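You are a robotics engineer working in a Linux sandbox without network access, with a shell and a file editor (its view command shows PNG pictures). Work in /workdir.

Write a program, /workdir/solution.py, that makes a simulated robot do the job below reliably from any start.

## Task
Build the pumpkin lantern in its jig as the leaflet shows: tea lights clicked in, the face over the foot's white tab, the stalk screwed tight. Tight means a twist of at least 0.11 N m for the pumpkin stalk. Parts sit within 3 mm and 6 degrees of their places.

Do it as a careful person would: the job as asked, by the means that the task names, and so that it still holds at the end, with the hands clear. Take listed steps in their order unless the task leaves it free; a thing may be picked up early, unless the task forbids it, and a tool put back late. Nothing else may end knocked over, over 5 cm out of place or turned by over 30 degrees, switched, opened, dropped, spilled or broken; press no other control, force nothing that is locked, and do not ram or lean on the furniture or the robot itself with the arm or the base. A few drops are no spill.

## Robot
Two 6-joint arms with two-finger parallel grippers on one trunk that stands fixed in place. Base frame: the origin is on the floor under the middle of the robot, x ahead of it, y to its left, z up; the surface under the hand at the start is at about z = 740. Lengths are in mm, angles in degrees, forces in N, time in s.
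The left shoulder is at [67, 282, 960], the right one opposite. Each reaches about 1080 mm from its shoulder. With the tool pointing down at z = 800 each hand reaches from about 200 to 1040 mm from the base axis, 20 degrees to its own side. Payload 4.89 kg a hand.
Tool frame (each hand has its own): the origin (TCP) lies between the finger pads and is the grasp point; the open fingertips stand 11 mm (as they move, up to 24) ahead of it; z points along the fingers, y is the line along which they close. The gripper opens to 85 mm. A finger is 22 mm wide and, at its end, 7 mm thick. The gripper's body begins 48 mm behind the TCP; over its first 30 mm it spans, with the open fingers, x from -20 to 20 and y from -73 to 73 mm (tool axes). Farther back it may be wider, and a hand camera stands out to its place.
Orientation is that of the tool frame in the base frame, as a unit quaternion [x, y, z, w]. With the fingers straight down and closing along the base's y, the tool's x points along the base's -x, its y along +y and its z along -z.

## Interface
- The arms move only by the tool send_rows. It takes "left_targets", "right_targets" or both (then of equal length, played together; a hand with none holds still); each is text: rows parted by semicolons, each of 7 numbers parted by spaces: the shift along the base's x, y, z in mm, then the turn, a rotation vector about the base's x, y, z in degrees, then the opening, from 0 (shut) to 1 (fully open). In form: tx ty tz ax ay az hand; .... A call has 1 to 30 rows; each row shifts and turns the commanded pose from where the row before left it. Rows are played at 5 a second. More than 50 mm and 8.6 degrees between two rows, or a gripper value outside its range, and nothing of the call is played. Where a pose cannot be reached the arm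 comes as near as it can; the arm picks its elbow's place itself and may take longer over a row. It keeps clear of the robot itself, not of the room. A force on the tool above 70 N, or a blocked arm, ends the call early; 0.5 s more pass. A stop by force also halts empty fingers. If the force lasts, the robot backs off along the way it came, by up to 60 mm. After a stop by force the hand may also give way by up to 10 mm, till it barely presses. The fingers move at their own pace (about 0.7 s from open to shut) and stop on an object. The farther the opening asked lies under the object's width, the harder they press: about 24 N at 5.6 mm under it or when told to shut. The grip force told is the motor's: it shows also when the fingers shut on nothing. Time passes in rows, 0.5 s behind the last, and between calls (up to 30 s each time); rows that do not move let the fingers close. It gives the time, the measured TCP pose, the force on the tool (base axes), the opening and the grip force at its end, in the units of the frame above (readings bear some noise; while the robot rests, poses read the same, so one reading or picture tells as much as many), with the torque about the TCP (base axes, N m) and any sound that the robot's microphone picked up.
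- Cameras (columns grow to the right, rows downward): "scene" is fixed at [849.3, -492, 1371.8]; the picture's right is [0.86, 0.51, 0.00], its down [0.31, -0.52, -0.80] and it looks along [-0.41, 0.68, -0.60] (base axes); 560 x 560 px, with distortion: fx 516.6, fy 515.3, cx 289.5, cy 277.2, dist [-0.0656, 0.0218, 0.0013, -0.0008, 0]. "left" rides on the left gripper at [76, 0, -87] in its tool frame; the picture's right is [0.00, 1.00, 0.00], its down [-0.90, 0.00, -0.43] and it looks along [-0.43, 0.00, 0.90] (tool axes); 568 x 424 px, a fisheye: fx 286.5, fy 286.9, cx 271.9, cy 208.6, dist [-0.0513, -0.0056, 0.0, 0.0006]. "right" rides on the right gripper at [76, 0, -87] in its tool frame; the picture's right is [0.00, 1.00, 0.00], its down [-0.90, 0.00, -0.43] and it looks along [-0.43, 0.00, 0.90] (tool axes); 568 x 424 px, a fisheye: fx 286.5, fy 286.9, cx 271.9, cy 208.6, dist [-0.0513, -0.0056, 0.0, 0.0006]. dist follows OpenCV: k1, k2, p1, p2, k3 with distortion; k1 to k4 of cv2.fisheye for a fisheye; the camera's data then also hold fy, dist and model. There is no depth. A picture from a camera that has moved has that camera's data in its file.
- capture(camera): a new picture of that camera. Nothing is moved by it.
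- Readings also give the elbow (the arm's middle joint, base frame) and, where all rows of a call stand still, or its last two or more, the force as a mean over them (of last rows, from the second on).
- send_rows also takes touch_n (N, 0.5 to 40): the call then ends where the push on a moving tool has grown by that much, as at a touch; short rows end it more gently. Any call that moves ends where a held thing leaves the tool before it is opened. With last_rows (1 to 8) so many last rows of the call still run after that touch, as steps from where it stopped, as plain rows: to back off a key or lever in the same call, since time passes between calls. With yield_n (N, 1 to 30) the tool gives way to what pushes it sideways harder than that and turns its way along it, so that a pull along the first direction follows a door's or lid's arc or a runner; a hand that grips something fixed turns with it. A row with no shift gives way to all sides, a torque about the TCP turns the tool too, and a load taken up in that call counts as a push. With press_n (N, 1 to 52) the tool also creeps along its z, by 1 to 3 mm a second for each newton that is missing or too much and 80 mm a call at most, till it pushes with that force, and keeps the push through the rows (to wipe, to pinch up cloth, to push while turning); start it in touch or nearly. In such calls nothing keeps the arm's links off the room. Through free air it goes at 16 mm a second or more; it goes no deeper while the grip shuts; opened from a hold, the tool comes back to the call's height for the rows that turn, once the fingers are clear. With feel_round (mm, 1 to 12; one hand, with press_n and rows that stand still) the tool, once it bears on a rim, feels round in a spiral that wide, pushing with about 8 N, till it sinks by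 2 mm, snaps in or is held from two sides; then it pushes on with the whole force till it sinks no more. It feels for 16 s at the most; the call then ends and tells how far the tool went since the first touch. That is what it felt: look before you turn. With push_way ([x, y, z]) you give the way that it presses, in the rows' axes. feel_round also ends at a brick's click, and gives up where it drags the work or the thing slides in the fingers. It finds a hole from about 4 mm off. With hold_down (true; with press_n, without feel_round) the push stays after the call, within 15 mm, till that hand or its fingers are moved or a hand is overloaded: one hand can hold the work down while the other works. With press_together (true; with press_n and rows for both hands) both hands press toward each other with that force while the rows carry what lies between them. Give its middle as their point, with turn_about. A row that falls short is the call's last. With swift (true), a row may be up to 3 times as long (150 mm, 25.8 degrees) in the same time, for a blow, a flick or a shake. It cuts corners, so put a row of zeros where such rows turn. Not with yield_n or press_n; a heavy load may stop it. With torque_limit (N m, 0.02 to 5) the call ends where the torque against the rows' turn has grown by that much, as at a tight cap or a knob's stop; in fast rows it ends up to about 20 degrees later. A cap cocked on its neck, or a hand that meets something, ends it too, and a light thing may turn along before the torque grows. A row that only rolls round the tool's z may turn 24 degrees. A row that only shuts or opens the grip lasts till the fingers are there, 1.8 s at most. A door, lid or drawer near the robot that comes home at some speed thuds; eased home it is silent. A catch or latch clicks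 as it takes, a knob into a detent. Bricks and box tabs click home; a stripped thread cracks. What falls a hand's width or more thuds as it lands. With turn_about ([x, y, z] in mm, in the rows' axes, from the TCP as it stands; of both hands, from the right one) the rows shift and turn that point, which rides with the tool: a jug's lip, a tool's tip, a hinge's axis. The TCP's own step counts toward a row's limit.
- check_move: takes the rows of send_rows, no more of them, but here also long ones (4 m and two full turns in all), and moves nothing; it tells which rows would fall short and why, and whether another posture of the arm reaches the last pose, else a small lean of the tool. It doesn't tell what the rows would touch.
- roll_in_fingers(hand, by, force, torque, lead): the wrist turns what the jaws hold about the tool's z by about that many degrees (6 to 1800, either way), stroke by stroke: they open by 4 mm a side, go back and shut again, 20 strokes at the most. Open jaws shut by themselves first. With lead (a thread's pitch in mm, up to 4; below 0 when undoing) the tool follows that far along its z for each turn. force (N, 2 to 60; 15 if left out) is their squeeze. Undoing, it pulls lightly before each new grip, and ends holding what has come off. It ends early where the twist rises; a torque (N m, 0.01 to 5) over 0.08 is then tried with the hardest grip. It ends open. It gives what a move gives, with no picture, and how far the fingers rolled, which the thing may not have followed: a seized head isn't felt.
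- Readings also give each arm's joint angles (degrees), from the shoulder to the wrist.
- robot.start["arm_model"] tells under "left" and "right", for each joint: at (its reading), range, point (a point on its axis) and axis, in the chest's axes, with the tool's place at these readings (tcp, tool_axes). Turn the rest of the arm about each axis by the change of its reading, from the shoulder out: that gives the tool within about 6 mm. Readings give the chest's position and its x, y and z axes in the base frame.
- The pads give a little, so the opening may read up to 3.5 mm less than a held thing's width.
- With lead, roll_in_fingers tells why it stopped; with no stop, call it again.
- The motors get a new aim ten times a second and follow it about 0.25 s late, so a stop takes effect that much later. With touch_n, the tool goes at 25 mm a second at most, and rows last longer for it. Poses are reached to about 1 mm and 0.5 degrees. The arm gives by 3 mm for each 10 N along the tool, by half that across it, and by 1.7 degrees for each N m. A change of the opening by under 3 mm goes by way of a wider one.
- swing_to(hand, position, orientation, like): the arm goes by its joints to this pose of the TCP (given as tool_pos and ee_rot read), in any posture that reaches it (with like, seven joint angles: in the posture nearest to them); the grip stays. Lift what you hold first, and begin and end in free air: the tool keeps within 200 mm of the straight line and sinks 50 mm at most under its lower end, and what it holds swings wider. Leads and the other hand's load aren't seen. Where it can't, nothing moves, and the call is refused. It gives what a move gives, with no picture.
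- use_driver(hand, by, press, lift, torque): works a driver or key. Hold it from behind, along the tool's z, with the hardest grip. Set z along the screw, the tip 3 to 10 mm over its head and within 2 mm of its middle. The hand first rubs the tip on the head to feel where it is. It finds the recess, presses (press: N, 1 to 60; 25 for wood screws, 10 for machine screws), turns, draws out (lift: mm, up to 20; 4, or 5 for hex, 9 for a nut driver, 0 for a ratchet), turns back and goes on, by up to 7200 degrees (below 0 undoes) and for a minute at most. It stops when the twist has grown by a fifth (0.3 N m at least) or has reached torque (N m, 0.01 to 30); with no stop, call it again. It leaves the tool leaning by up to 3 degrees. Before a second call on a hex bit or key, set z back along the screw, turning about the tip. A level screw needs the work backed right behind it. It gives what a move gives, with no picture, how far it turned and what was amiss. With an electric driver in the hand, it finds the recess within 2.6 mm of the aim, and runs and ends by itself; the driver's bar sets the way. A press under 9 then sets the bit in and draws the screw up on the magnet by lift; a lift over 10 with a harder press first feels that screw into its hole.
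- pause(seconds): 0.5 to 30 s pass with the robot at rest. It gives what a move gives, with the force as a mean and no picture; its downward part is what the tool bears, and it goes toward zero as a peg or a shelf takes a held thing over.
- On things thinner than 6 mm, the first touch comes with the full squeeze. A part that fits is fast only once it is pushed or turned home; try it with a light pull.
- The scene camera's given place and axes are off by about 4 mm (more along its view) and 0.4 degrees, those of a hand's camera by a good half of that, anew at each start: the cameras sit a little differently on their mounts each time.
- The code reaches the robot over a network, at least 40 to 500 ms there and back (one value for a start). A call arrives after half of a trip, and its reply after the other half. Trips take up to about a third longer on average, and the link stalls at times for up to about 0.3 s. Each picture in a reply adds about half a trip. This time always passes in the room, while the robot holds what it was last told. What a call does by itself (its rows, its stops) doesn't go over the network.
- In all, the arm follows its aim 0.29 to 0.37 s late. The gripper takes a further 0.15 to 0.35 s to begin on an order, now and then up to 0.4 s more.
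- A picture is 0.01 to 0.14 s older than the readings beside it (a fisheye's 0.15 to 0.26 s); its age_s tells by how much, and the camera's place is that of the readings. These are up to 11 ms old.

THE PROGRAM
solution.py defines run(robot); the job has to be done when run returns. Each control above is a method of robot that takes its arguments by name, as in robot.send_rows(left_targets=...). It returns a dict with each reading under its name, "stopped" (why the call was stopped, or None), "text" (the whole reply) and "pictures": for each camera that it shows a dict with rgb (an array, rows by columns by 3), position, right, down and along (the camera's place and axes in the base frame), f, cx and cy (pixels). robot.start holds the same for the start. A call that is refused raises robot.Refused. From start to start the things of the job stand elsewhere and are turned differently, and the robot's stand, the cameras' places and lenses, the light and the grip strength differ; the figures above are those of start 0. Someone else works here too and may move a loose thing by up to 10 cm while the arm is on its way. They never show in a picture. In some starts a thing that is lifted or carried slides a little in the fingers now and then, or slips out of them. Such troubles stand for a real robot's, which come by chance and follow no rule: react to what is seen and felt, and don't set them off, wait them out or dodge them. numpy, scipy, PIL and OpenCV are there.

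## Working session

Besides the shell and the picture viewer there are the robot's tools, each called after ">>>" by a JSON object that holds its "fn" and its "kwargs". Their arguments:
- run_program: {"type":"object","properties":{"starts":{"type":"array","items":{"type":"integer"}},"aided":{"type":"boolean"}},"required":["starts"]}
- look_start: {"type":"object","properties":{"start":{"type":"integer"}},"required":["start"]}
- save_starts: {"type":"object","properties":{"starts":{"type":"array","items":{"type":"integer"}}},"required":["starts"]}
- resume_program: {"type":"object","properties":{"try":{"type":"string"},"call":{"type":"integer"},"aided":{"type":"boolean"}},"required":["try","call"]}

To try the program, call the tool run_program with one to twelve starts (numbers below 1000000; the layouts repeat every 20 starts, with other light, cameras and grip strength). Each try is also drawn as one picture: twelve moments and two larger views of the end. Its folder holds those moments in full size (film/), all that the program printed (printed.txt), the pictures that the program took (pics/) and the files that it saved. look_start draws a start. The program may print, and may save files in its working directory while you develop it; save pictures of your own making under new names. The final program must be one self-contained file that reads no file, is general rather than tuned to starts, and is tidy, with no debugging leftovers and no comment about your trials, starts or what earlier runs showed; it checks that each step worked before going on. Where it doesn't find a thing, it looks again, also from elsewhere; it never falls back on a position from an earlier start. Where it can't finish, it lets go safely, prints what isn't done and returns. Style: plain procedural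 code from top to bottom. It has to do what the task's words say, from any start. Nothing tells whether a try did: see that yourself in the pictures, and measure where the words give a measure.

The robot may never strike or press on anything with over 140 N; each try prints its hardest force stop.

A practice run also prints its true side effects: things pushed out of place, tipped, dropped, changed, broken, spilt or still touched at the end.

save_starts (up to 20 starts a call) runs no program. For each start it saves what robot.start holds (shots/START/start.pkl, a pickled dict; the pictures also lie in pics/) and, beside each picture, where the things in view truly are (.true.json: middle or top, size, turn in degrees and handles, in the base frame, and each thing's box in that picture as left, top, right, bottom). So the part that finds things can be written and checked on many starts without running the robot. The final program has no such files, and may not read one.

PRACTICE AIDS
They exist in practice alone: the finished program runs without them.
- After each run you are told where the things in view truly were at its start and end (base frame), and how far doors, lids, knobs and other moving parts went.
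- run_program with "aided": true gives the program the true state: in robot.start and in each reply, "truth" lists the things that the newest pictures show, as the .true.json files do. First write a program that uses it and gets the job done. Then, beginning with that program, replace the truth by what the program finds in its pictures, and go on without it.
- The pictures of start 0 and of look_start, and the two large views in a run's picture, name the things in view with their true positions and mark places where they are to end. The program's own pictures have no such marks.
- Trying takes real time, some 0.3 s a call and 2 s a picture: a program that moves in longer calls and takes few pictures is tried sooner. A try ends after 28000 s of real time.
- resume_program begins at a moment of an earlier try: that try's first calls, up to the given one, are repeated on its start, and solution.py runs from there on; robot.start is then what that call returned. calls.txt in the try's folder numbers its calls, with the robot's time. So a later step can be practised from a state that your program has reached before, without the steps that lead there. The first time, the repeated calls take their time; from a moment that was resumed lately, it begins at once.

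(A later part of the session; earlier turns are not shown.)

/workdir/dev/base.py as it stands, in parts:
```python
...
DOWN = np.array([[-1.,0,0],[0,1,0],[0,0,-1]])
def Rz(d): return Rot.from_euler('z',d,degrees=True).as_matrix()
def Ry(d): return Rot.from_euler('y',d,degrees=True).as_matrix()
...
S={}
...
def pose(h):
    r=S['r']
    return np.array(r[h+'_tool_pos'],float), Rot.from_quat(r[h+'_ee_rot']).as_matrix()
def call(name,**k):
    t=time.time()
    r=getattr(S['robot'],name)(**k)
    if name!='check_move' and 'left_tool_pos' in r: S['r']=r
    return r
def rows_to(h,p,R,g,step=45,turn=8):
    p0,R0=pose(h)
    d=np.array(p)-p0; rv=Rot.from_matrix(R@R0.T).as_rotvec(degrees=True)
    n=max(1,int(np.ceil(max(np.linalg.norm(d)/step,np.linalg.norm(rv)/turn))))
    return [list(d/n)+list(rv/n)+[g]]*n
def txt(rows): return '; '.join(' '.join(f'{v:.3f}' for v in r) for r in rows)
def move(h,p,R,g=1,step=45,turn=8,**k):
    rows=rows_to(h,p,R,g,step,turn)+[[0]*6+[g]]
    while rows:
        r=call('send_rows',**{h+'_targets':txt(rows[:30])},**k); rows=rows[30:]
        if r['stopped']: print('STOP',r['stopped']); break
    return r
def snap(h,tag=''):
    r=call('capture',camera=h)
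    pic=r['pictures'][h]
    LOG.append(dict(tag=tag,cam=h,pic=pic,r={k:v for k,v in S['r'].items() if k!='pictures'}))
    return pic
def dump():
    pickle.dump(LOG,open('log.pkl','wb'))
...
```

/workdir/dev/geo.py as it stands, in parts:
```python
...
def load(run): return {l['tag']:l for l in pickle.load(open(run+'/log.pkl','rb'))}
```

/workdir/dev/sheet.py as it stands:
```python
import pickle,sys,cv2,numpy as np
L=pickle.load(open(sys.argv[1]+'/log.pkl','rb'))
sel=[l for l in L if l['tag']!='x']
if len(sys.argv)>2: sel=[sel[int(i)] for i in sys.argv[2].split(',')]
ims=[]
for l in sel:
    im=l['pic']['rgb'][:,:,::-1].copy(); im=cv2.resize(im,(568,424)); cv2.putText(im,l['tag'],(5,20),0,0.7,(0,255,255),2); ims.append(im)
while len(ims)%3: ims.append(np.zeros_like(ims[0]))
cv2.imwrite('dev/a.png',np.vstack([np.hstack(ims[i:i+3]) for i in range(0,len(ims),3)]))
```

View /workdir/dev/a.png

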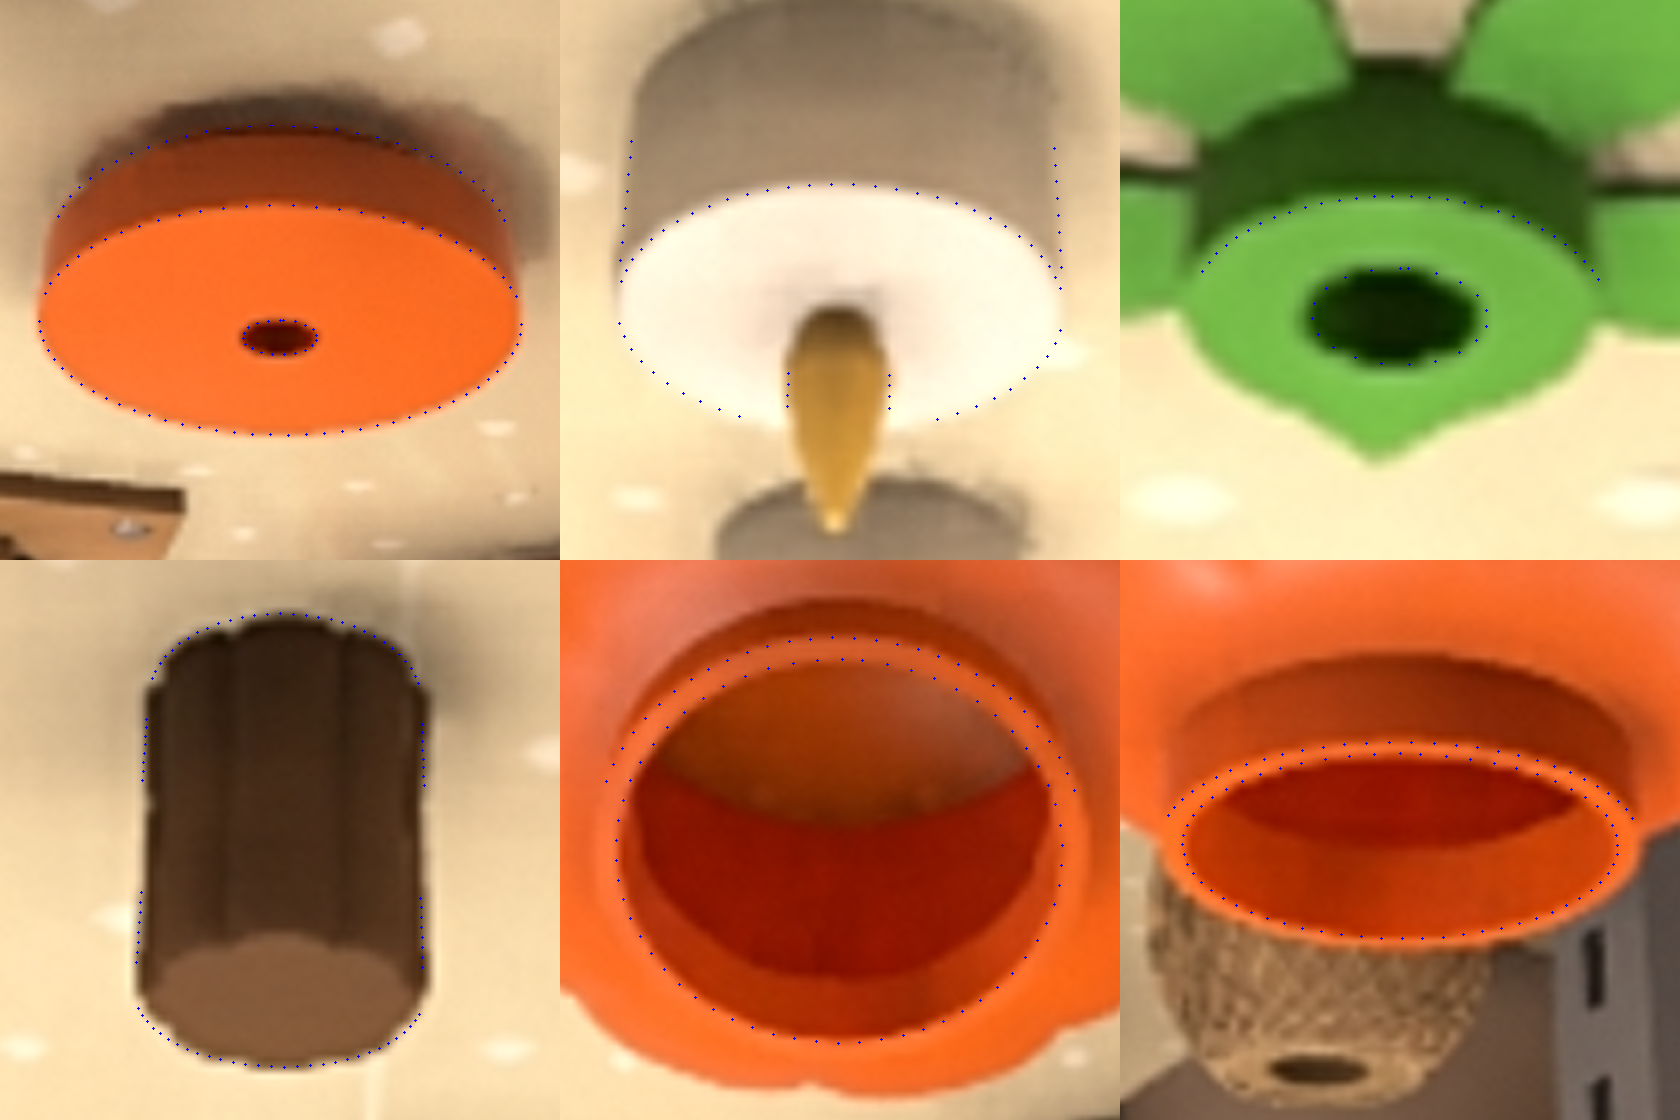

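```bash
cd /workdir
cat > dev/e3.py <<'E'
H='right'
def show(tag,r):
    extra={k:v for k,v in r.items() if not k.startswith(('left','chest','right_')) and k not in('text','truth','pictures','t','stopped') and 'joints allow' not in k}
    print(f"{tag}: t{r['t']} p{r['right_tool_pos']} F{r['right_contact_force']} T{r['right_wrist_torque']} w{r['right_gripper_width']} g{r['right_grip_force']}",r['stopped'],extra)
def settle(p,R,g,n=3):
    move(H,p,R,g); e=[pose(H)[0]-p]
    for i in range(n):
        if np.abs(e[-1]).max()<0.3: break
        call('send_rows',right_targets=txt(rows_to(H,p,R,g))); e.append(pose(H)[0]-p)
    print('   settle',' '.join(str(np.round(x,1)) for x in e),np.round(Rot.from_matrix(pose(H)[1]@R.T).as_rotvec(degrees=True),2))
def tip(w): return -32.7+np.sqrt(57**2-(w/2-6)**2)
def rows(rr,**k): return call('send_rows',right_targets=txt(rr),**k)
def down(d,g,step=2,**k):
    n=int(np.ceil(d/step)); return rows([[0,0,-d/n,0,0,0,g]]*n,**k)
def tr(name): print('   truth',[(t['centre'],t['yaw'],t['tilt'],t['foot_top_z']) for t in call('capture',camera='scene')['truth'] if t['name']==name])
Z=740.5; POST=np.array([597.17,153.21,Z]); JY=-45.05
def run(robot):
    S['robot']=robot; S['r']=robot.start
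    move('left',[330,300,1100],DOWN); r=move('left',[330,300,1400],DOWN)
    R=Rz(45)@DOWN
    for w in (0,36,60,85):
        settle(np.array([690,30,Z+tip(w)+6]),R,w/85); show('hover',rows([[0]*6+[w/85]]*3))
        show(f'touch{w}',down(10,w/85,1,touch_n=3)); rows([[0,0,20,0,0,0,w/85]])
    for i in range(3): show('zero',rows([[0]*6+[1]]))
    for s,xy in ((1,(661.5,-87.4)),(-1,(715.5,-31.6))):
        yaw=JY if s>0 else JY+180
        R=Rz(45)@Ry(12)@DOWN
        b=np.array([*xy,Z]); grip=b+[0,0,10.5]-R[:,2]*tip(36)
        move(H,pose(H)[0]*[1,1,0]+[0,0,850],pose(H)[1])
        settle(grip+[0,0,60],R,.7); snap(H,'tea hover'); settle(grip,R,.7); snap(H,'tea at')
        show('shut',rows([[0]*6+[0]])); snap(H,'tea held')
        p,R1=pose(H); off=R1.T@(b-p)
        move(H,p+[0,0,170],R1,0)
        R=Rz(yaw)@Ry(12)@DOWN
        sock=POST+Rz(JY)@[24.7*s,0,0]
        move(H,sock+[0,0,150]-R@off,R,0); snap(H,'tea high')
        settle(sock+[0,0,26]-R@off,R,0); snap(H,'tea over')
        r=down(16,0,1,touch_n=5); show('touch',r); print('   bottom',pose(H)[0]+pose(H)[1]@off-sock)
        for i in range(6):
            r=down(1.5,0,.5); show('push',r); print('   bottom',np.round(pose(H)[0]+pose(H)[1]@off-sock,1))
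            if r['right_contact_force'][2]>25: break
        snap(H,'tea in')
        show('open',rows([[0]*6+[.55]])); move(H,pose(H)[0]+[0,0,140],R,.55); tr('tea light'); snap(H,'after')
    dump()
E
cat dev/base.py dev/e3.py > solution.py
```

```text
(no output)
```

>>> {"fn": "run_program", "kwargs": {"starts": [0], "aided": true}}

```text
start 0: the program ran to its end; ended at 124 s after 94 calls; force stops 0; side effects: none; picture: runs/004_start0/film.png
truly, at the start (base frame, mm): pumpkin shell middle [463.0, 272.0, 786.0], turned -10.0 degrees; pumpkin lid middle [428.0, 84.0, 748.0], turned 122.0 degrees; leaf collar middle [584.0, -50.0, 744.0], turned 114.0 degrees; tea light middle [662.0, -89.0, 759.0], turned -173.0 degrees; tea light middle [716.0, -33.0, 759.0], turned 58.0 degrees; pumpkin stalk middle [485.0, 3.0, 756.0], turned -135.0 degrees; ball of twine middle [522.0, 418.0, 776.0], turned -46.0 degrees; ghost middle [813.0, -233.0, 778.0], turned -45.0 degrees; lantern foot middle [588.0, 143.0, 811.0], turned -45.0 degrees; house side middle [866.0, -180.0, 779.0], turned -45.0 degrees; leaflet middle [792.0, 275.0, 873.0], turned -49.0 degrees; door gable middle [919.0, -127.0, 811.0], turned -45.0 degrees; slotted block middle [866.0, -180.0, 748.0], turned -45.0 degrees
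truly, at the end (base frame, mm): pumpkin shell middle [463.0, 272.0, 786.0], turned -10.0 degrees; pumpkin lid middle [428.0, 84.0, 748.0], turned 122.0 degrees; leaf collar middle [584.0, -50.0, 744.0], turned 114.0 degrees; tea light middle [616.0, 135.0, 775.0], turned 97.0 degrees; tea light middle [580.0, 170.0, 775.0], turned 147.0 degrees; pumpkin stalk middle [485.0, 3.0, 756.0], turned -135.0 degrees; lantern foot middle [589.0, 143.0, 811.0], turned -45.0 degrees; leaflet middle [792.0, 275.0, 873.0], turned -49.0 degrees; ball of twine middle [522.0, 418.0, 776.0], turned -46.0 degrees
 132.1, 790.4] F[-3.1, -2.4, 0.7] T[-0.06, 0.07, 0.07] w36.0 g23.4 None {}
   bottom [ 2.3 -0.7 17.3]
push: t74.7 p[618.7, 131.7, 789.2] F[-1.7, -1.6, 4.0] T[-0.08, -0.03, 0.02] w36.0 g23.3 None {'heard': 'snap'}
   bottom [ 1.9 -1.1 16.1]
push: t76.1 p[618.7, 131.8, 789.2] F[-2.8, -4.3, 4.9] T[-0.08, -0.06, 0.0] w36.0 g24.1 None {}
   bottom [ 1.9 -1.  16.1]
push: t77.5 p[618.7, 131.8, 789.1] F[-4.8, -4.5, 10.5] T[-0.1, 0.08, 0.03] w36.0 g24.1 None {}
   bottom [ 1.8 -1.  16. ]
open: t80.1 p[618.6, 131.7, 789.2] F[-0.1, -0.7, 0.3] T[0.01, -0.02, 0.0] w47.1 g0.0 None {}
   truth [([615.0, 135.0, 775.0], 97.0, 0, [756.0, 794.0]), ([716.0, -33.0, 759.0], 58.0, 0, [740.0, 778.0])]
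   settle [ 0.3 -1.6 -0.8] [0.  0.7 0.3] [0.  0.4 0.1] [ 0.6 -0.5  0.1] [ 0.03 -0.06  0.04]
   settle [ 1.6  1.5 -0.3] [ 0.2 -0.6  0.2] [-0.4  0.4 -0.2] [-0.6 -0.7 -0.3] [ 0.03 -0.06  0.04]
shut: t97.7 p[718.3, -28.9, 773.4] F[-0.6, -0.2, 0.8] T[0.0, -0.03, 0.01] w35.5 g23.7 None {}
   settle [-1.9 -0.3 -0.4] [ 1.2 -0.6  0. ] [-0.4 -0.3  0. ] [-0.2 -0.5  0.1] [ 0.21  0.08 -0.49]
touch: t111.2 p[577.3, 173.5, 794.1] F[0.0, -0.4, 0.4] T[0.03, -0.01, -0.01] w35.5 g23.6 stopped in row 10 (right hand): the force on the tool changed by as much as was asked; the commanded pose now lies on the row's line, as far along as the tool got {'stopped in row 10 (right hand)': "the force on the tool changed by as much as was asked; the commanded pose now lies on the row's line, as far along as the tool got"}
   bottom [1.96963538e-01 9.89375200e-03 2.06932112e+01]
push: t112.6 p[577.4, 173.6, 792.2] F[-0.7, 0.4, 0.9] T[-0.03, 0.02, 0.02] w35.5 g24.2 None {}
   bottom [ 0.3  0.2 18.8]
push: t114.0 p[577.9, 172.5, 791.2] F[-0.5, 0.6, -0.3] T[-0.01, 0.03, 0.01] w35.5 g23.8 None {}
   bottom [ 0.8 -0.9 17.8]
push: t115.5 p[577.2, 173.2, 789.7] F[-1.2, -1.3, 2.3] T[0.04, 0.05, 0.0] w35.5 g23.8 None {'heard': 'snap'}
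   bottom [ 0.1 -0.2 16.3]
push: t116.9 p[577.1, 173.1, 789.4] F[0.0, -0.3, 2.7] T[0.02, -0.04, 0.01] w35.5 g23.4 None {}
   bottom [ 0.  -0.3 16. ]
push: t118.3 p[577.1, 173.2, 789.4] F[-2.9, -6.1, 7.7] T[0.01, 0.04, -0.04] w35.5 g23.8 None {}
   bottom [-0.  -0.3 16. ]
push: t119.8 p[577.0, 173.2, 789.4] F[-0.1, -1.4, 8.9] T[-0.05, 0.05, -0.05] w35.5 g24.1 None {}
   bottom [-0.  -0.3 16. ]
open: t122.0 p[577.0, 173.2, 789.4] F[-0.8, 0.9, 0.4] T[0.0, 0.01, 0.03] w46.8 g0.1 None {}
   truth [([616.0, 135.0, 775.0], 97.0, 0, [756.0, 794.0]), ([580.0, 170.0, 775.0], 147.0, 0, [756.0, 794.0])]
```

```bash
cd /workdir; head -32 runs/004_start0/printed.txt | sed 's/stopped in row.*/STOP/' | cut -c1-200; python3 dev/sheet.py runs/004_start0 0,2,3,4,5,6
```

```text
   settle [ 0.8 -1.9  0.8] [ 0.1  1.2 -0.6] [-0.1 -0.3 -0.2] [-0.6  0.8 -0.5] [-0.39  0.34  0.03]
hover: t11.2 p[689.3, 30.8, 770.1] F[0.1, 0.1, -0.2] T[0.0, 0.01, 0.01] w0.0 g19.0 None {}
touch0: t13.8 p[689.4, 31.0, 764.1] F[0.4, 0.5, 0.3] T[0.02, 0.02, 0.02] w0.0 g18.9 STOP
   settle [-0.3  0.   0.3] [0.36 0.03 0.13]
hover: t17.6 p[689.7, 29.9, 769.9] F[-0.3, -0.4, -0.2] T[0.01, 0.0, 0.0] w36.0 g0.0 None {}
touch36: t20.0 p[690.5, 30.4, 762.9] F[1.2, -0.3, 1.0] T[-0.03, 0.02, 0.0] w36.0 g0.3 STOP
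   settle [0.3 0.6 0.1] [-0.7 -0.1  0.2] [0.1 0.3 0.1] [0.  0.3 0.2] [-0.06 -0.15 -0.44]
hover: t27.4 p[689.9, 30.3, 765.6] F[-0.1, 0.7, 0.4] T[-0.03, -0.02, -0.02] w60.3 g0.1 None {}
touch60: t30.0 p[689.1, 30.2, 758.9] F[0.1, -0.5, 1.7] T[0.01, 0.04, 0.03] w60.3 g0.2 STOP
   settle [-0.7  0.5  0.6] [ 0.  -0.4  0.7] [ 1.   0.2 -0.6] [-0.2 -0.4  0.2] [0.08 0.41 0.03]
hover: t37.4 p[689.9, 29.6, 757.9] F[-0.5, -0.8, -0.3] T[0.06, 0.04, 0.0] w84.8 g0.0 None {}
touch85: t40.2 p[690.4, 28.8, 751.0] F[0.0, -0.4, 0.4] T[-0.03, -0.03, 0.0] w85.2 g0.4 STOP
zero: t42.3 p[691.7, 28.4, 770.3] F[0.2, -0.6, -0.8] T[0.0, 0.01, 0.0] w84.9 g0.1 None {}
zero: t43.3 p[691.7, 28.4, 770.4] F[0.1, -0.5, 0.5] T[-0.02, 0.0, 0.0] w84.9 g0.1 None {}
zero: t44.4 p[691.7, 28.4, 770.4] F[0.4, -0.6, -0.1] T[0.02, 0.01, 0.01] w84.9 g0.0 None {}
   settle [-0.8  0.8  0.3] [-0.9 -0.9 -0.1] [ 0.6 -1.1 -0. ] [-0.5  0.4 -0.1] [-0.17 -0.13  0.21]
   settle [-0.6  0.1  0.4] [-0.2 -1.  -0.7] [ 0.8 -0.2  0.4] [-0.3 -0.8 -0.6] [-0.28  0.3  -0.29]
shut: t57.9 p[664.7, -84.9, 773.1] F[0.6, -0.5, 1.1] T[-0.01, 0.03, 0.01] w36.0 g24.3 None {}
   settle [-1.1 -0.7 -0.4] [ 0.1 -0.1 -0.2] [-0.06 -0.19  0.26]
touch: t69.0 p[619.1, 132.5, 794.3] F[-0.8, -0.4, 0.4] T[0.01, 0.03, 0.0] w36.0 g24.2 STOP
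   bottom [ 2.18971025 -0.19033376 21.16917068]
push: t70.4 p[619.0, 132.4, 794.1] F[-1.7, -0.9, 3.2] T[0.0, 0.0, 0.03] w36.0 g23.7 None {}
   bottom [ 2.1 -0.3 21. ]
push: t71.8 p[618.9, 132.2, 791.8] F[-0.6, -1.1, -0.3] T[-0.04, -0.03, 0.01] w36.0 g24.1 None {}
   bottom [ 2.  -0.5 18.7]
push: t73.3 p[619.3, 132.1, 790.4] F[-3.1, -2.4, 0.7] T[-0.06, 0.07, 0.07] w36.0 g23.4 None {}
   bottom [ 2.3 -0.7 17.3]
push: t74.7 p[618.7, 131.7, 789.2] F[-1.7, -1.6, 4.0] T[-0.08, -0.03, 0.02] w36.0 g23.3 None {'heard': 'snap'}
   bottom [ 1.9 -1.1 16.1]
push: t76.1 p[618.7, 131.8, 789.2] F[-2.8, -4.3, 4.9] T[-0.08, -0.06, 0.0] w36.0 g24.1 None {}
   bottom [ 1.9 -1.  16.1]
push: t77.5 p[618.7, 131.8, 789.1] F[-4.8, -4.5, 10.5] T[-0.1, 0.08, 0.03] w36.0 g24.1 None {}
```

View /workdir/dev/a.png

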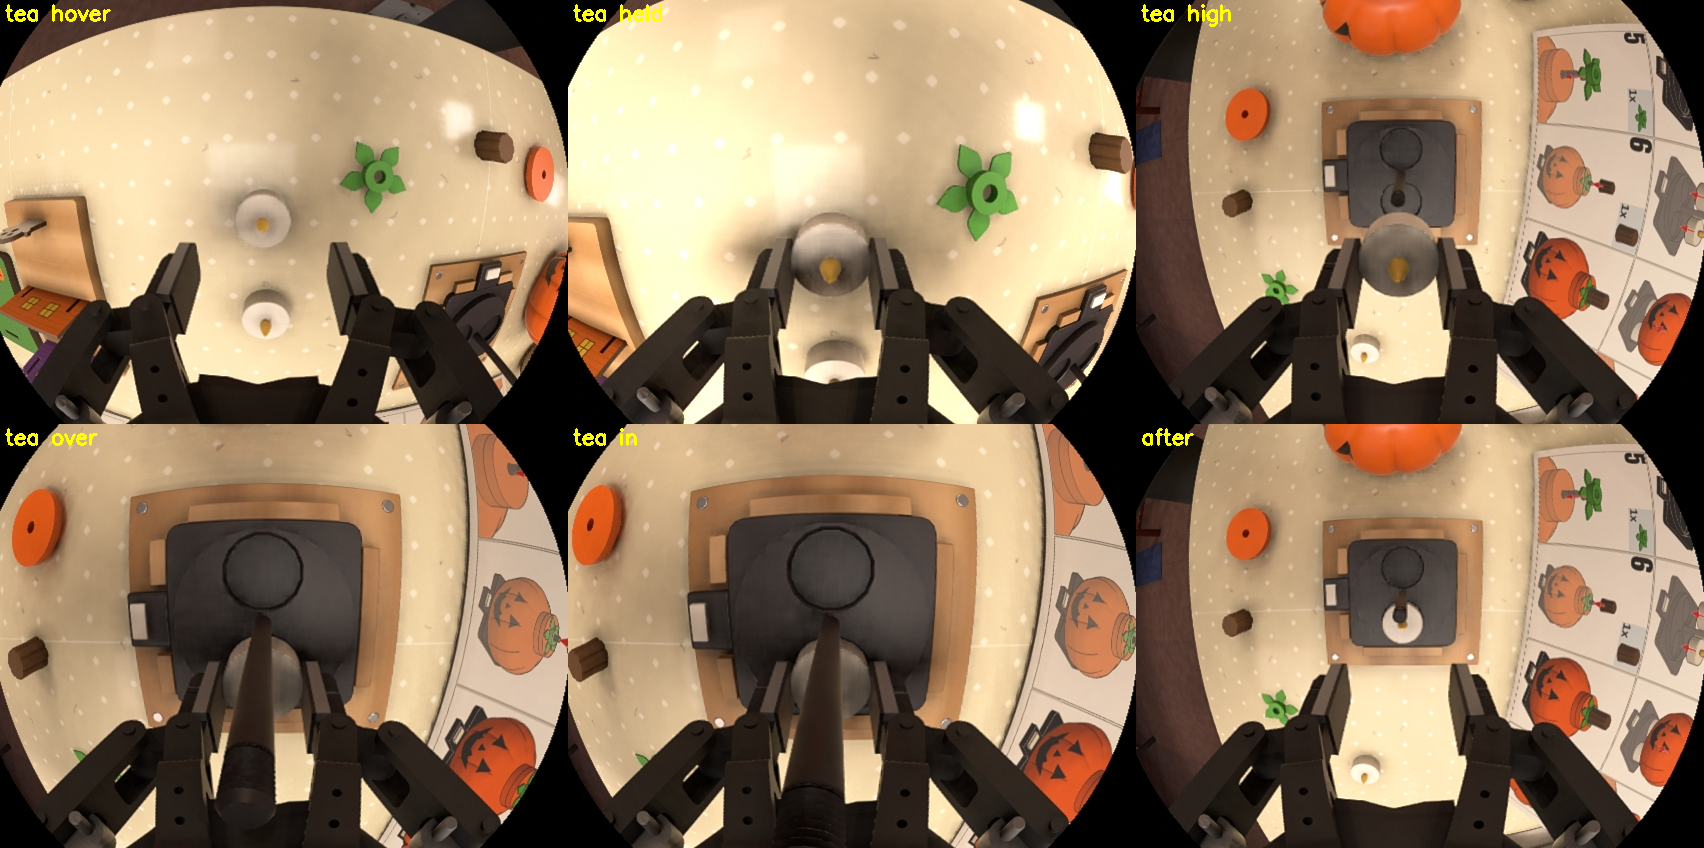

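```bash
cd /workdir; tail -3 runs/004_start0/calls.txt; sed -n '1,/^Z=740.5/p' dev/e3.py | sed "s/,r\['stopped'\],extra)/,(r['stopped'] or '')[:60],{k[:30]:v for k,v in extra.items() if not k.startswith('stopped in')})/" > dev/e_common.py; cat > dev/e4.py <<'E'
Z=740.0; POST=np.array([597.7,153.0,Z])
def pick(xy,z,w,R,g0):
    b=np.array([*xy,Z]); grip=b+[0,0,z]-R[:,2]*tip(w)
    move(H,pose(H)[0]*[1,1,0]+[0,0,930],pose(H)[1],g0)
    move(H,[*xy,930],R,g0)
    move(H,grip+[0,0,50],R,g0); snap(H,'hover'); settle(grip,R,g0,1)
    show('shut',rows([[0]*6+[0]])); snap(H,'held')
    p,R1=pose(H); off=R1.T@(b-p)
    show('lift',move(H,[p[0],p[1],Z+150+(p[2]-Z)],R1,0)); snap(H,'lifted')
    return off
def where(off): return np.round(pose(H)[0]+pose(H)[1]@off-POST,1)
def run(robot):
    S['robot']=robot; S['r']=robot.start
    rows([[0,0,10,0,0,0,1]])
    aim=pose(H)[0].copy(); rng=np.random.default_rng(0)
    for d in [[0,0,1]]*4+[[0,0,-1]]*4+[[0,0,.1]]*3+[[0,0,10]]*3+[[0,0,-10]]*3+[[1,0,0]]*3+[[-1,0,0]]*3:
        rows([d+[0,0,0,1]]); aim+=d; print(d,np.round(pose(H)[0]-aim,1),end='; ')
    print()
    R=Rz(70)@DOWN
    off=pick((462.7,273.6),83,58,R,1)
    R=Rz(35)@DOWN
    move(H,POST+[0,0,150]-R@off,R,0); snap(H,'shell high')
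    settle(POST+[0,0,30]-R@off,R,0,1); snap(H,'shell over'); print(where(off))
    show('touch',down(22,0,1,touch_n=5)); print(where(off))
    show('touch',down(10,0,1,touch_n=10)); print(where(off))
    show('open',rows([[0]*6+[1]])); move(H,pose(H)[0]+[0,0,90],R,1); tr('pumpkin shell'); snap(H,'shell on')
    R=Rz(45)@DOWN
    for name,xy,z,w,g0,zend in (('pumpkin lid',(427.4,85.2),7,58,1,102),('leaf collar',(584,-49.5),3.5,22,.5,117)):
        off=pick(xy,z,w,R,g0)
        move(H,POST+[0,0,150]-R@off,R,0)
        settle(POST+[0,0,139]-R@off,R,0,1); snap(H,'over'); print(where(off))
        show('touch',down(139-zend+3,0,1.5,touch_n=4)); print(where(off))
        if where(off)[2]>zend+6:
            show('feel',rows([[0]*7]*3,press_n=8,feel_round=3)); print(where(off))
            show('touch',down(where(off)[2]-zend+3,0,1.5,touch_n=4)); print(where(off))
        show('open',rows([[0]*6+[g0]])); move(H,pose(H)[0]+[0,0,80],R,g0); tr(name); snap(H,'on')
    off=pick((484.6,3.9),12,25,R,.6)
    move(H,POST+[0,0,150]-R@off,R,0)
    settle(POST+[0,0,139]-R@off,R,0,1); snap(H,'over'); print(where(off))
    show('touch',down(12,0,1,touch_n=4)); print(where(off)); snap(H,'stalk touch');tr('pumpkin stalk')
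    dump()
E
cat dev/base.py dev/e_common.py dev/e4.py > solution.py
```

```text
92 123.8 s send_rows
93 124.0 s capture
94 124.3 s capture
```

>>> {"fn": "resume_program", "kwargs": {"try": "runs/004_start0", "call": 94, "aided": true}}

```text
start 0: the program ran to its end; ended at 247 s after 102 calls; force stops 0; side effects: lantern stalk is still touched; picture: runs/005_start0/film.png
truly, at the start (base frame, mm): pumpkin shell middle [463.0, 272.0, 786.0], turned -10.0 degrees; pumpkin lid middle [428.0, 84.0, 748.0], turned 122.0 degrees; leaf collar middle [584.0, -50.0, 744.0], turned 114.0 degrees; tea light middle [662.0, -89.0, 759.0], turned -173.0 degrees; tea light middle [716.0, -33.0, 759.0], turned 58.0 degrees; pumpkin stalk middle [485.0, 3.0, 756.0], turned -135.0 degrees; ball of twine middle [522.0, 418.0, 776.0], turned -46.0 degrees; ghost middle [813.0, -233.0, 778.0], turned -45.0 degrees; lantern foot middle [588.0, 143.0, 811.0], turned -45.0 degrees; house side middle [866.0, -180.0, 779.0], turned -45.0 degrees; leaflet middle [792.0, 275.0, 873.0], turned -49.0 degrees; door gable middle [919.0, -127.0, 811.0], turned -45.0 degrees; slotted block middle [866.0, -180.0, 748.0], turned -45.0 degrees
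truly, at the end (base frame, mm): pumpkin shell middle [598.0, 151.0, 800.0], turned -45.0 degrees; pumpkin lid middle [597.0, 151.0, 848.0], turned 122.0 degrees; leaf collar middle [596.0, 155.0, 860.0], turned 114.0 degrees; tea light middle [621.0, 134.0, 781.0], turned 86.0 degrees; tea light middle [580.0, 170.0, 775.0], turned 147.0 degrees; pumpkin stalk middle [598.0, 154.0, 892.0], turned -135.0 degrees; lantern foot middle [588.0, 143.0, 811.0], turned -45.0 degrees; leaflet middle [792.0, 275.0, 873.0], turned -49.0 degrees; ball of twine middle [522.0, 418.0, 776.0], turned -46.0 degrees; door gable middle [919.0, -127.0, 811.0], turned -45.0 degrees; house side middle [866.0, -180.0, 779.0], turned -45.0 degrees
3.4, 865.3] F[0.2, -0.3, 0.9] T[0.02, -0.01, 0.01] w57.1 g23.6 stopped in row 7 (right hand): the force on the tool changed {}
[-0.9 -0.1 22.7]
open: t170.4 p[596.4, 153.3, 865.2] F[0.5, -1.1, 0.0] T[0.03, 0.02, -0.02] w85.2 g0.1  {}
   truth [([599.0, 152.0, 800.0], -45.0, 0, [754.0, 847.0])]
   settle [-1.3  0.6 -0.8] [ 0.7 -0.6  0.1] [ 0.04 -0.11  0.39]
shut: t182.3 p[428.1, 84.5, 766.9] F[-0.7, 0.2, -0.1] T[-0.02, -0.04, 0.0] w56.4 g23.1  {}
lift: t184.5 p[428.9, 85.0, 918.0] F[0.8, -0.6, 0.5] T[-0.01, 0.0, 0.0] w56.4 g23.2  {}
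   settle [ 0.4  0.9 -0.1] [ 0.1 -0.4 -1. ] [0.   0.   0.39]
[  0.   -0.4 138. ]
touch: t195.7 p[598.8, 151.8, 867.9] F[0.9, 0.0, 0.9] T[0.0, -0.04, -0.04] w56.4 g23.6 stopped in row 27 (right hand): the force on the tool change {}
[  0.3  -0.5 101. ]
open: t197.1 p[598.8, 151.8, 867.9] F[-0.3, 0.8, 0.6] T[0.04, 0.01, 0.03] w85.3 g0.2  {}
   truth [([598.0, 151.0, 848.0], 122.0, 0, [841.0, 856.0])]
   settle [-1.6  0.9  1.4] [ 0.6 -0.4  0.2] [0.17 0.19 0.43]
shut: t209.9 p[584.5, -49.9, 767.9] F[-0.4, -0.2, 0.0] T[-0.01, 0.03, 0.02] w21.8 g23.5  {}
lift: t212.1 p[583.7, -48.5, 919.3] F[-0.7, 0.1, -0.5] T[0.03, -0.03, 0.01] w21.8 g23.6  {}
   settle [ 0.4 -0.5  0.1] [-0.4 -1.   0.3] [-0.17 -0.19 -0.08]
[ -0.3  -1.1 139.3]
touch: t219.0 p[596.9, 152.1, 902.8] F[-0.2, 0.7, 0.2] T[0.04, 0.0, 0.0] w21.8 g23.5 stopped in row 7 (right hand): the force on the tool changed {}
[ -1.1  -0.7 134.9]
feel: t222.3 p[597.5, 152.3, 883.6] F[0.0, 0.2, 0.6] T[0.03, 0.01, 0.0] w21.8 g24.2 stopped in row 3 (right hand): it sank and bears again, or i {'the right tool went since the ': [0.2, 0.0, -18.2]}
[ -0.6  -0.4 115.7]
touch: t223.5 p[598.0, 152.7, 883.5] F[-0.8, -0.3, 4.2] T[-0.01, 0.09, 0.01] w21.8 g23.4  {}
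[-1.000e-01  0.000e+00  1.156e+02]
open: t225.6 p[598.0, 152.7, 883.6] F[0.2, -0.3, 1.0] T[-0.03, 0.05, -0.05] w42.6 g0.0  {}
   truth [([596.0, 154.0, 860.0], 114.0, 0, [856.0, 865.0])]
   settle [ 0.9 -0.2 -0.3] [-0.3  0.1 -0.1] [-0.03  0.36 -0.08]
shut: t236.9 p[484.3, 4.0, 775.7] F[-0.5, 0.2, 0.1] T[-0.02, -0.02, 0.01] w25.0 g24.0  {}
lift: t239.0 p[485.9, 2.3, 925.1] F[-0.3, 0.9, 0.2] T[0.0, -0.01, -0.04] w25.0 g23.6  {}
   settle [-0.2  0.7 -0.9] [ 0.4 -0.1  0.4] [-0.19  0.17  0.03]
[  0.3  -0.2 139.4]
touch: t246.4 p[597.7, 153.9, 911.1] F[0.1, -0.7, -0.2] T[-0.01, 0.01, -0.01] w25.0 g23.9 stopped in row 9 (right hand): the force on the tool changed {}
[  0.4   0.7 135.4]
   truth [([598.0, 154.0, 892.0], -135.0, 0, [876.0, 908.0])]
```

```bash
cd /workdir; head -14 runs/005_start0/printed.txt | cut -c1-900; python3 - <<'E'
import pickle
for run in ('004','005'):
  L=pickle.load(open(f'runs/{run}_start0/log.pkl','rb'))
  for l in L:
    print(l['tag'],l['r']['t'],[(t['centre'],t['tilt'],t['yaw']) for t in l['r'].get('truth',[]) if t['name']=='tea light'])
E
python3 dev/sheet.py runs/005_start0 1,3,4,5,9,14
```

```text
[0, 0, 1] [0.2 0.1 0.7]; [0, 0, 1] [ 0.2  0.  -0.3]; [0, 0, 1] [0.1 0.3 0.6]; [0, 0, 1] [1.  0.6 0.7]; [0, 0, -1] [1.  0.6 0. ]; [0, 0, -1] [0.4 1.6 0.8]; [0, 0, -1] [0.3 1.6 0.8]; [0, 0, -1] [0.5 1.6 0.9]; [0, 0, 0.1] [0.6 1.6 0.8]; [0, 0, 0.1] [0.6 1.6 0.7]; [0, 0, 0.1] [0.5 1.6 0.6]; [0, 0, 10] [0.3 1.5 0.9]; [0, 0, 10] [0.  2.3 1.5]; [0, 0, 10] [0.6 1.6 0.9]; [0, 0, -10] [0.5 1.4 1.1]; [0, 0, -10] [0.7 1.4 0.6]; [0, 0, -10] [0.4 1.4 0.2]; [1, 0, 0] [0.4 2.1 0.4]; [1, 0, 0] [-0.1  1.   0.5]; [1, 0, 0] [0.4 1.  0.4]; [-1, 0, 0] [0.  1.5 0.4]; [-1, 0, 0] [1.1 1.5 0.5]; [-1, 0, 0] [1.  0.7 0.3]; 
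   settle [ 0.1 -1.   0. ] [-0.6 -0.2 -0.1] [ 0.16 -0.03  0.3 ]
shut: t156.0 p[462.2, 273.9, 842.6] F[0.5, 0.0, 0.0] T[0.0, -0.01, 0.02] w57.1 g23.7  {}
lift: t158.1 p[459.1, 276.1, 993.2] F[-0.5, -0.2, -0.1] T[0.01, 0.01, 0.0] w57.1 g23.9  {}
   settle [ 1.9 -0.8 -0. ] [-0.3 -0.2  0.4] [0.44 0.14 0.28]
[-0.5  0.5 30.4]
touch: t166.8 p[596.2, 153.8, 865.5] F[-0.3, 0.0, -0.2] T[-0.01, -0.02, 0.0] w57.1 g23.5 stopped in row 12 (right hand): the force on the tool change {}
[-1.5  0.5 22.9]
touch: t169.0 p[596.3, 153.4, 865.3] F[0.2, -0.3, 0.9] T[0.02, -0.01, 0.01] w57.1 g23.6 stopped in row 7 (right hand): the force on the tool changed {}
[-0.9 -0.1 22.7]
open: t170.4 p[596.4, 153.3, 865.2] F[0.5, -1.1, 0.0] T[0.03, 0.02, -0.02] w85.2 g0.1  {}
   truth [([599.0, 152.0, 800.0], -45.0, 0, [754.0, 847.0])]
   settle [-1.3  0.6 -0.8] [ 0.7 -0.6  0.1] [ 0.04 -0.11  0.39]
shut: t182.3 p[428.1, 84.5, 766.9] F[-0.7, 0.2, -0.1] T[-0.02, -0.04, 0.0] w56.4 g23.1  {}
tea hover 50.5 [([662.0, -89.0, 759.0], 0, -173.0), ([716.0, -33.0, 759.0], 0, 58.0)]
tea at 55.3 [([662.0, -89.0, 759.0], 0, -173.0), ([716.0, -33.0, 759.0], 0, 58.0)]
tea held 57.9 [([661.0, -88.0, 759.0], 0, -173.0), ([716.0, -33.0, 759.0], 0, 58.0)]
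tea high 63.5 [([613.0, 139.0, 910.0], 0, 97.0), ([716.0, -33.0, 759.0], 0, 58.0)]
tea over 66.4 [([614.0, 136.0, 785.0], 2, 97.0), ([716.0, -33.0, 759.0], 0, 58.0)]
tea in 77.5 [([615.0, 135.0, 775.0], 0, 97.0), ([716.0, -33.0, 759.0], 0, 58.0)]
after 81.9 [([615.0, 135.0, 775.0], 0, 97.0), ([716.0, -33.0, 759.0], 0, 58.0)]
tea hover 90.5 [([615.0, 135.0, 775.0], 0, 97.0), ([716.0, -33.0, 759.0], 0, 58.0)]
tea at 95.3 [([615.0, 135.0, 775.0], 0, 97.0), ([716.0, -33.0, 759.0], 0, 58.0)]
tea held 97.7 [([615.0, 135.0, 775.0], 0, 97.0), ([715.0, -32.0, 759.0], 0, 57.0)]
tea high 103.2 [([615.0, 135.0, 775.0], 0, 97.0), ([580.0, 174.0, 911.0], 1, 147.0)]
tea over 108.2 [([615.0, 135.0, 775.0], 0, 97.0), ([580.0, 170.0, 785.0], 0, 147.0)]
tea in 119.8 [([616.0, 135.0, 775.0], 0, 97.0), ([580.0, 170.0, 775.0], 0, 147.0)]
after 123.8 [([616.0, 135.0, 775.0], 0, 97.0), ([580.0, 170.0, 775.0], 0, 147.0)]
hover 151.0 [([621.0, 134.0, 781.0], 49, 85.0), ([581.0, 170.0, 775.0], 0, 147.0)]
held 156.0 [([621.0, 134.0, 781.0], 49, 85.0), ([581.0, 170.0, 775.0], 0, 147.0)]
lifted 158.1 [([621.0, 134.0, 781.0], 49, 85.0), ([581.0, 170.0, 775.0], 0, 147.0)]
shell high 160.4 [([621.0, 134.0, 781.0], 49, 85.0), ([581.0, 170.0, 775.0], 0, 147.0)]
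shell over 163.4 [([621.0, 134.0, 781.0], 49, 85.0), ([581.0, 170.0, 775.0], 0, 147.0)]
shell on 171.8 [([621.0, 134.0, 781.0], 48, 85.0), ([581.0, 170.0, 775.0], 0, 147.0)]
hover 177.3 [([621.0, 134.0, 781.0], 48, 85.0), ([581.0, 170.0, 775.0], 0, 147.0)]
held 182.3 [([621.0, 134.0, 781.0], 48, 85.0), ([581.0, 170.0, 775.0], 0, 147.0)]
lifted 184.5 [([621.0, 134.0, 781.0], 48, 85.0), ([581.0, 170.0, 775.0], 0, 147.0)]
over 189.0 [([621.0, 134.0, 781.0], 48, 85.0), ([581.0, 170.0, 775.0], 0, 147.0)]
on 198.5 [([621.0, 134.0, 781.0], 48, 85.0), ([581.0, 169.0, 775.0], 0, 147.0)]
hover 204.7 [([621.0, 134.0, 781.0], 48, 85.0), ([581.0, 169.0, 775.0], 0, 147.0)]
held 209.9 [([621.0, 134.0, 781.0], 48, 85.0), ([581.0, 169.0, 775.0], 0, 147.0)]
lifted 212.1 [([621.0, 134.0, 781.0], 48, 85.0), ([581.0, 169.0, 775.0], 0, 147.0)]
over 216.7 [([621.0, 134.0, 781.0], 48, 85.0), ([581.0, 169.0, 775.0], 0, 147.0)]
on 227.0 [([620.0, 134.0, 781.0], 47, 86.0), ([580.0, 169.0, 775.0], 0, 147.0)]
hover 232.5 [([620.0, 134.0, 781.0], 47, 86.0), ([580.0, 169.0, 775.0], 0, 147.0)]
held 236.9 [([620.0, 134.0, 781.0], 47, 86.0), ([580.0, 169.0, 775.0], 0, 147.0)]
lifted 239.0 [([620.0, 134.0, 781.0], 47, 86.0), ([580.0, 169.0, 775.0], 0, 147.0)]
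over 243.6 [([620.0, 134.0, 781.0], 47, 86.0), ([580.0, 169.0, 775.0], 0, 147.0)]
stalk touch 246.4 [([621.0, 134.0, 781.0], 47, 86.0), ([580.0, 169.0, 775.0], 0, 147.0)]
```

View /workdir/dev/a.png

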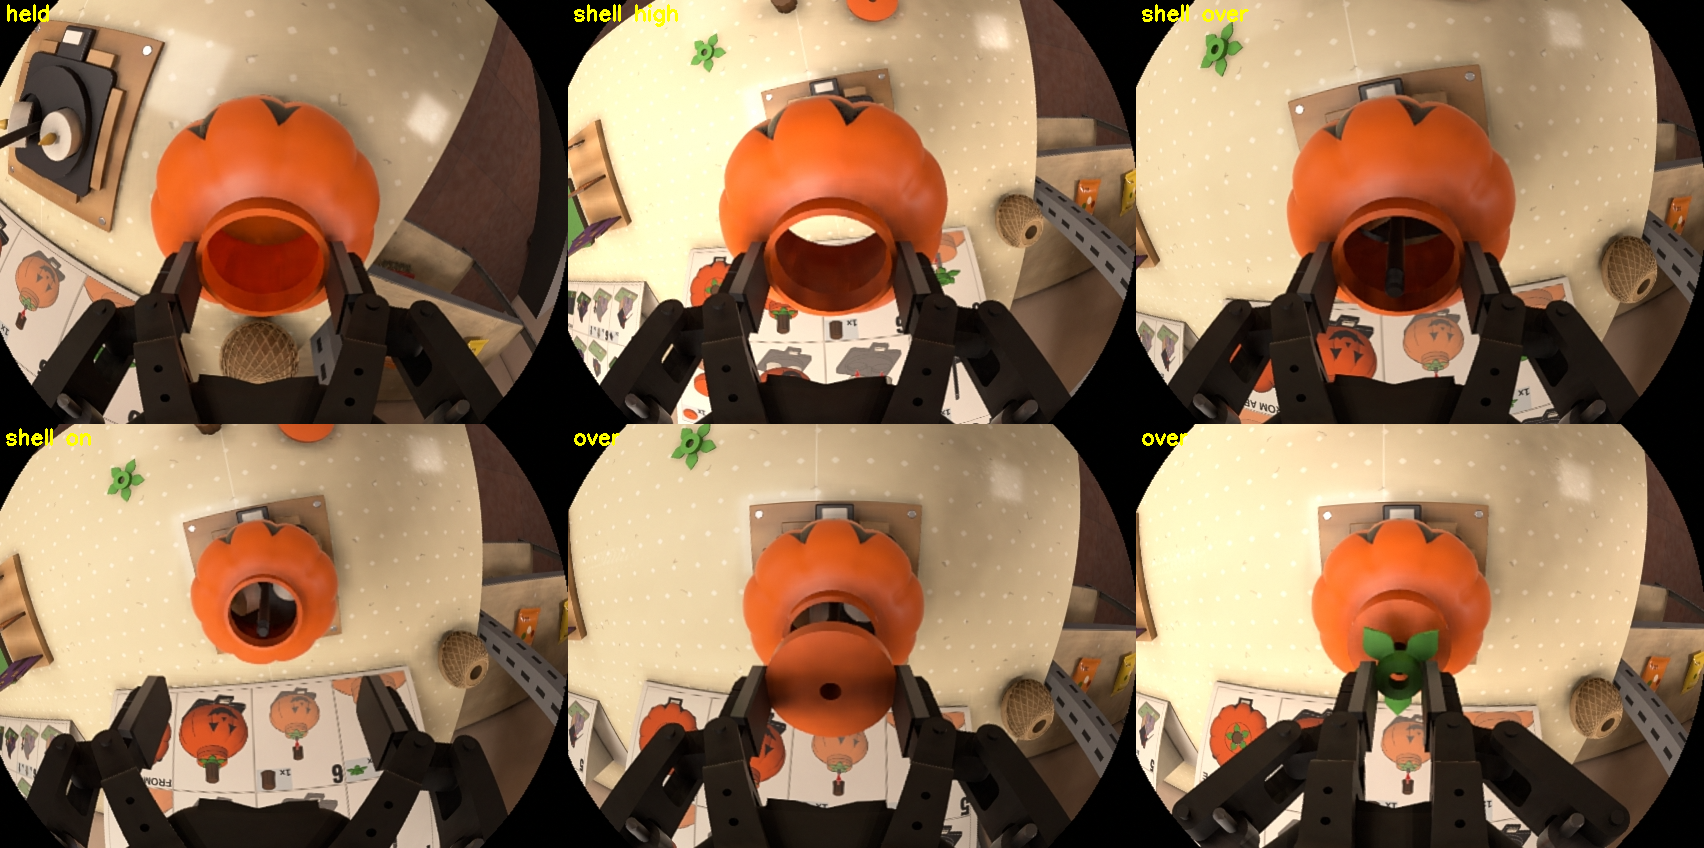

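```bash
cd /workdir; ls runs/005_start0/film; sed -n '90,126p' runs/005_start0/calls.txt | tr '\n' ';'; cat > dev/e5.py <<'E'
Z=740.0
def tt(tag,r): print(tag,r['t'],r['right_tool_pos'],r.get('heard'),[(t['centre'],t['tilt']) for t in r['truth'] if t['name'] in('tea light','lantern foot')])
def run(robot):
    S['robot']=robot; S['r']=robot.start
    def c(tag): 
        r=call('capture',camera='scene'); print(tag,S['r']['t'],S['r']['right_tool_pos'],S['r'].get('heard'),[(t['centre'],t['tilt']) for t in r['truth'] if t['name'] in('tea light','lantern foot')])
    c('start')
    rows([[0,0,10,0,0,0,1]]); c('open')
    for d in [[0,0,1]]*4+[[0,0,-1]]*4+[[0,0,.1]]*3+[[0,0,10]]*3+[[0,0,-10]]*3+[[1,0,0]]*3+[[-1,0,0]]*3:
        rows([d+[0,0,0,1]])
        if S['r'].get('heard'): c('heard')
    c('jitter')
    R=Rz(70)@DOWN
    move(H,pose(H)[0]*[1,1,0]+[0,0,930],pose(H)[1],1); c('930')
    move(H,[462.7,273.6,930],R,1); c('over')
    move(H,[462.7,273.6,893],R,1); c('hover')
E
cat dev/base.py dev/e_common.py dev/e5.py > solution.py
```

```text
00_0s.png
01_20s.png
02_45s.png
03_62s.png
04_79s.png
05_96s.png
06_122s.png
07_145s.png
08_172s.png
09_196s.png
10_227s.png
11_247s.png
90 116.0 s capture;91 117.9 s send_rows;92 119.8 s send_rows;93 120.0 s capture;94 120.3 s capture;95 122.0 s send_rows;96 123.1 s send_rows;97 124.1 s send_rows;98 125.1 s send_rows;99 126.2 s send_rows;100 127.2 s send_rows;101 128.2 s send_rows;102 129.2 s send_rows;103 130.3 s send_rows;104 131.3 s send_rows;105 132.3 s send_rows;106 133.3 s send_rows;107 134.4 s send_rows;108 135.4 s send_rows;109 136.4 s send_rows;110 137.5 s send_rows;111 138.5 s send_rows;112 139.5 s send_rows;113 140.6 s send_rows;114 141.6 s send_rows;115 142.6 s send_rows;116 143.7 s send_rows;117 144.7 s send_rows;118 145.7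 s send_rows;119 146.9 s send_rows;120 149.8 s send_rows;121 151.0 s send_rows;122 151.2 s capture;123 152.7 s send_rows;124 153.7 s send_rows;125 156.0 s send_rows;126 156.2 s capture;
```

>>> {"fn": "resume_program", "kwargs": {"try": "runs/004_start0", "call": 94, "aided": true}}

```text
start 0: the program ran to its end; ended at 153 s after 33 calls; force stops 0; side effects: none; picture: runs/006_start0/film.png
truly, at the start (base frame, mm): pumpkin shell middle [463.0, 272.0, 786.0], turned -10.0 degrees; pumpkin lid middle [428.0, 84.0, 748.0], turned 122.0 degrees; leaf collar middle [584.0, -50.0, 744.0], turned 114.0 degrees; tea light middle [662.0, -89.0, 759.0], turned -173.0 degrees; tea light middle [716.0, -33.0, 759.0], turned 58.0 degrees; pumpkin stalk middle [485.0, 3.0, 756.0], turned -135.0 degrees; ball of twine middle [522.0, 418.0, 776.0], turned -46.0 degrees; ghost middle [813.0, -233.0, 778.0], turned -45.0 degrees; lantern foot middle [588.0, 143.0, 811.0], turned -45.0 degrees; house side middle [866.0, -180.0, 779.0], turned -45.0 degrees; leaflet middle [792.0, 275.0, 873.0], turned -49.0 degrees; door gable middle [919.0, -127.0, 811.0], turned -45.0 degrees; slotted block middle [866.0, -180.0, 748.0], turned -45.0 degrees
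truly, at the end (base frame, mm): pumpkin shell middle [463.0, 272.0, 786.0], turned -10.0 degrees; pumpkin lid middle [428.0, 84.0, 748.0], turned 122.0 degrees; leaf collar middle [584.0, -50.0, 744.0], turned 114.0 degrees; tea light middle [621.0, 134.0, 781.0], turned 85.0 degrees; tea light middle [581.0, 170.0, 775.0], turned 147.0 degrees; pumpkin stalk middle [485.0, 3.0, 756.0], turned -135.0 degrees; ball of twine middle [522.0, 418.0, 776.0], turned -46.0 degrees; lantern foot middle [589.0, 143.0, 811.0], turned -45.0 degrees; leaflet middle [792.0, 275.0, 873.0], turned -49.0 degrees
start 120.3 [576.8, 172.4, 928.0] None [([621.0, 134.0, 781.0], 49), ([581.0, 170.0, 775.0], 0), ([589.0, 143.0, 811.0], 0)]
open 122.3 [576.8, 172.2, 937.4] None [([621.0, 134.0, 781.0], 49), ([581.0, 170.0, 775.0], 0), ([589.0, 143.0, 811.0], 0)]
jitter 146.4 [577.6, 173.0, 937.8] None [([621.0, 134.0, 781.0], 49), ([581.0, 170.0, 775.0], 0), ([589.0, 143.0, 811.0], 0)]
930 147.9 [576.9, 172.7, 930.3] None [([621.0, 134.0, 781.0], 49), ([581.0, 170.0, 775.0], 0), ([589.0, 143.0, 811.0], 0)]
over 151.0 [463.1, 275.0, 930.6] None [([621.0, 134.0, 781.0], 49), ([581.0, 170.0, 775.0], 0), ([589.0, 143.0, 811.0], 0)]
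hover 152.6 [463.5, 272.8, 892.7] None [([621.0, 134.0, 781.0], 49), ([581.0, 170.0, 775.0], 0), ([589.0, 143.0, 811.0], 0)]
```

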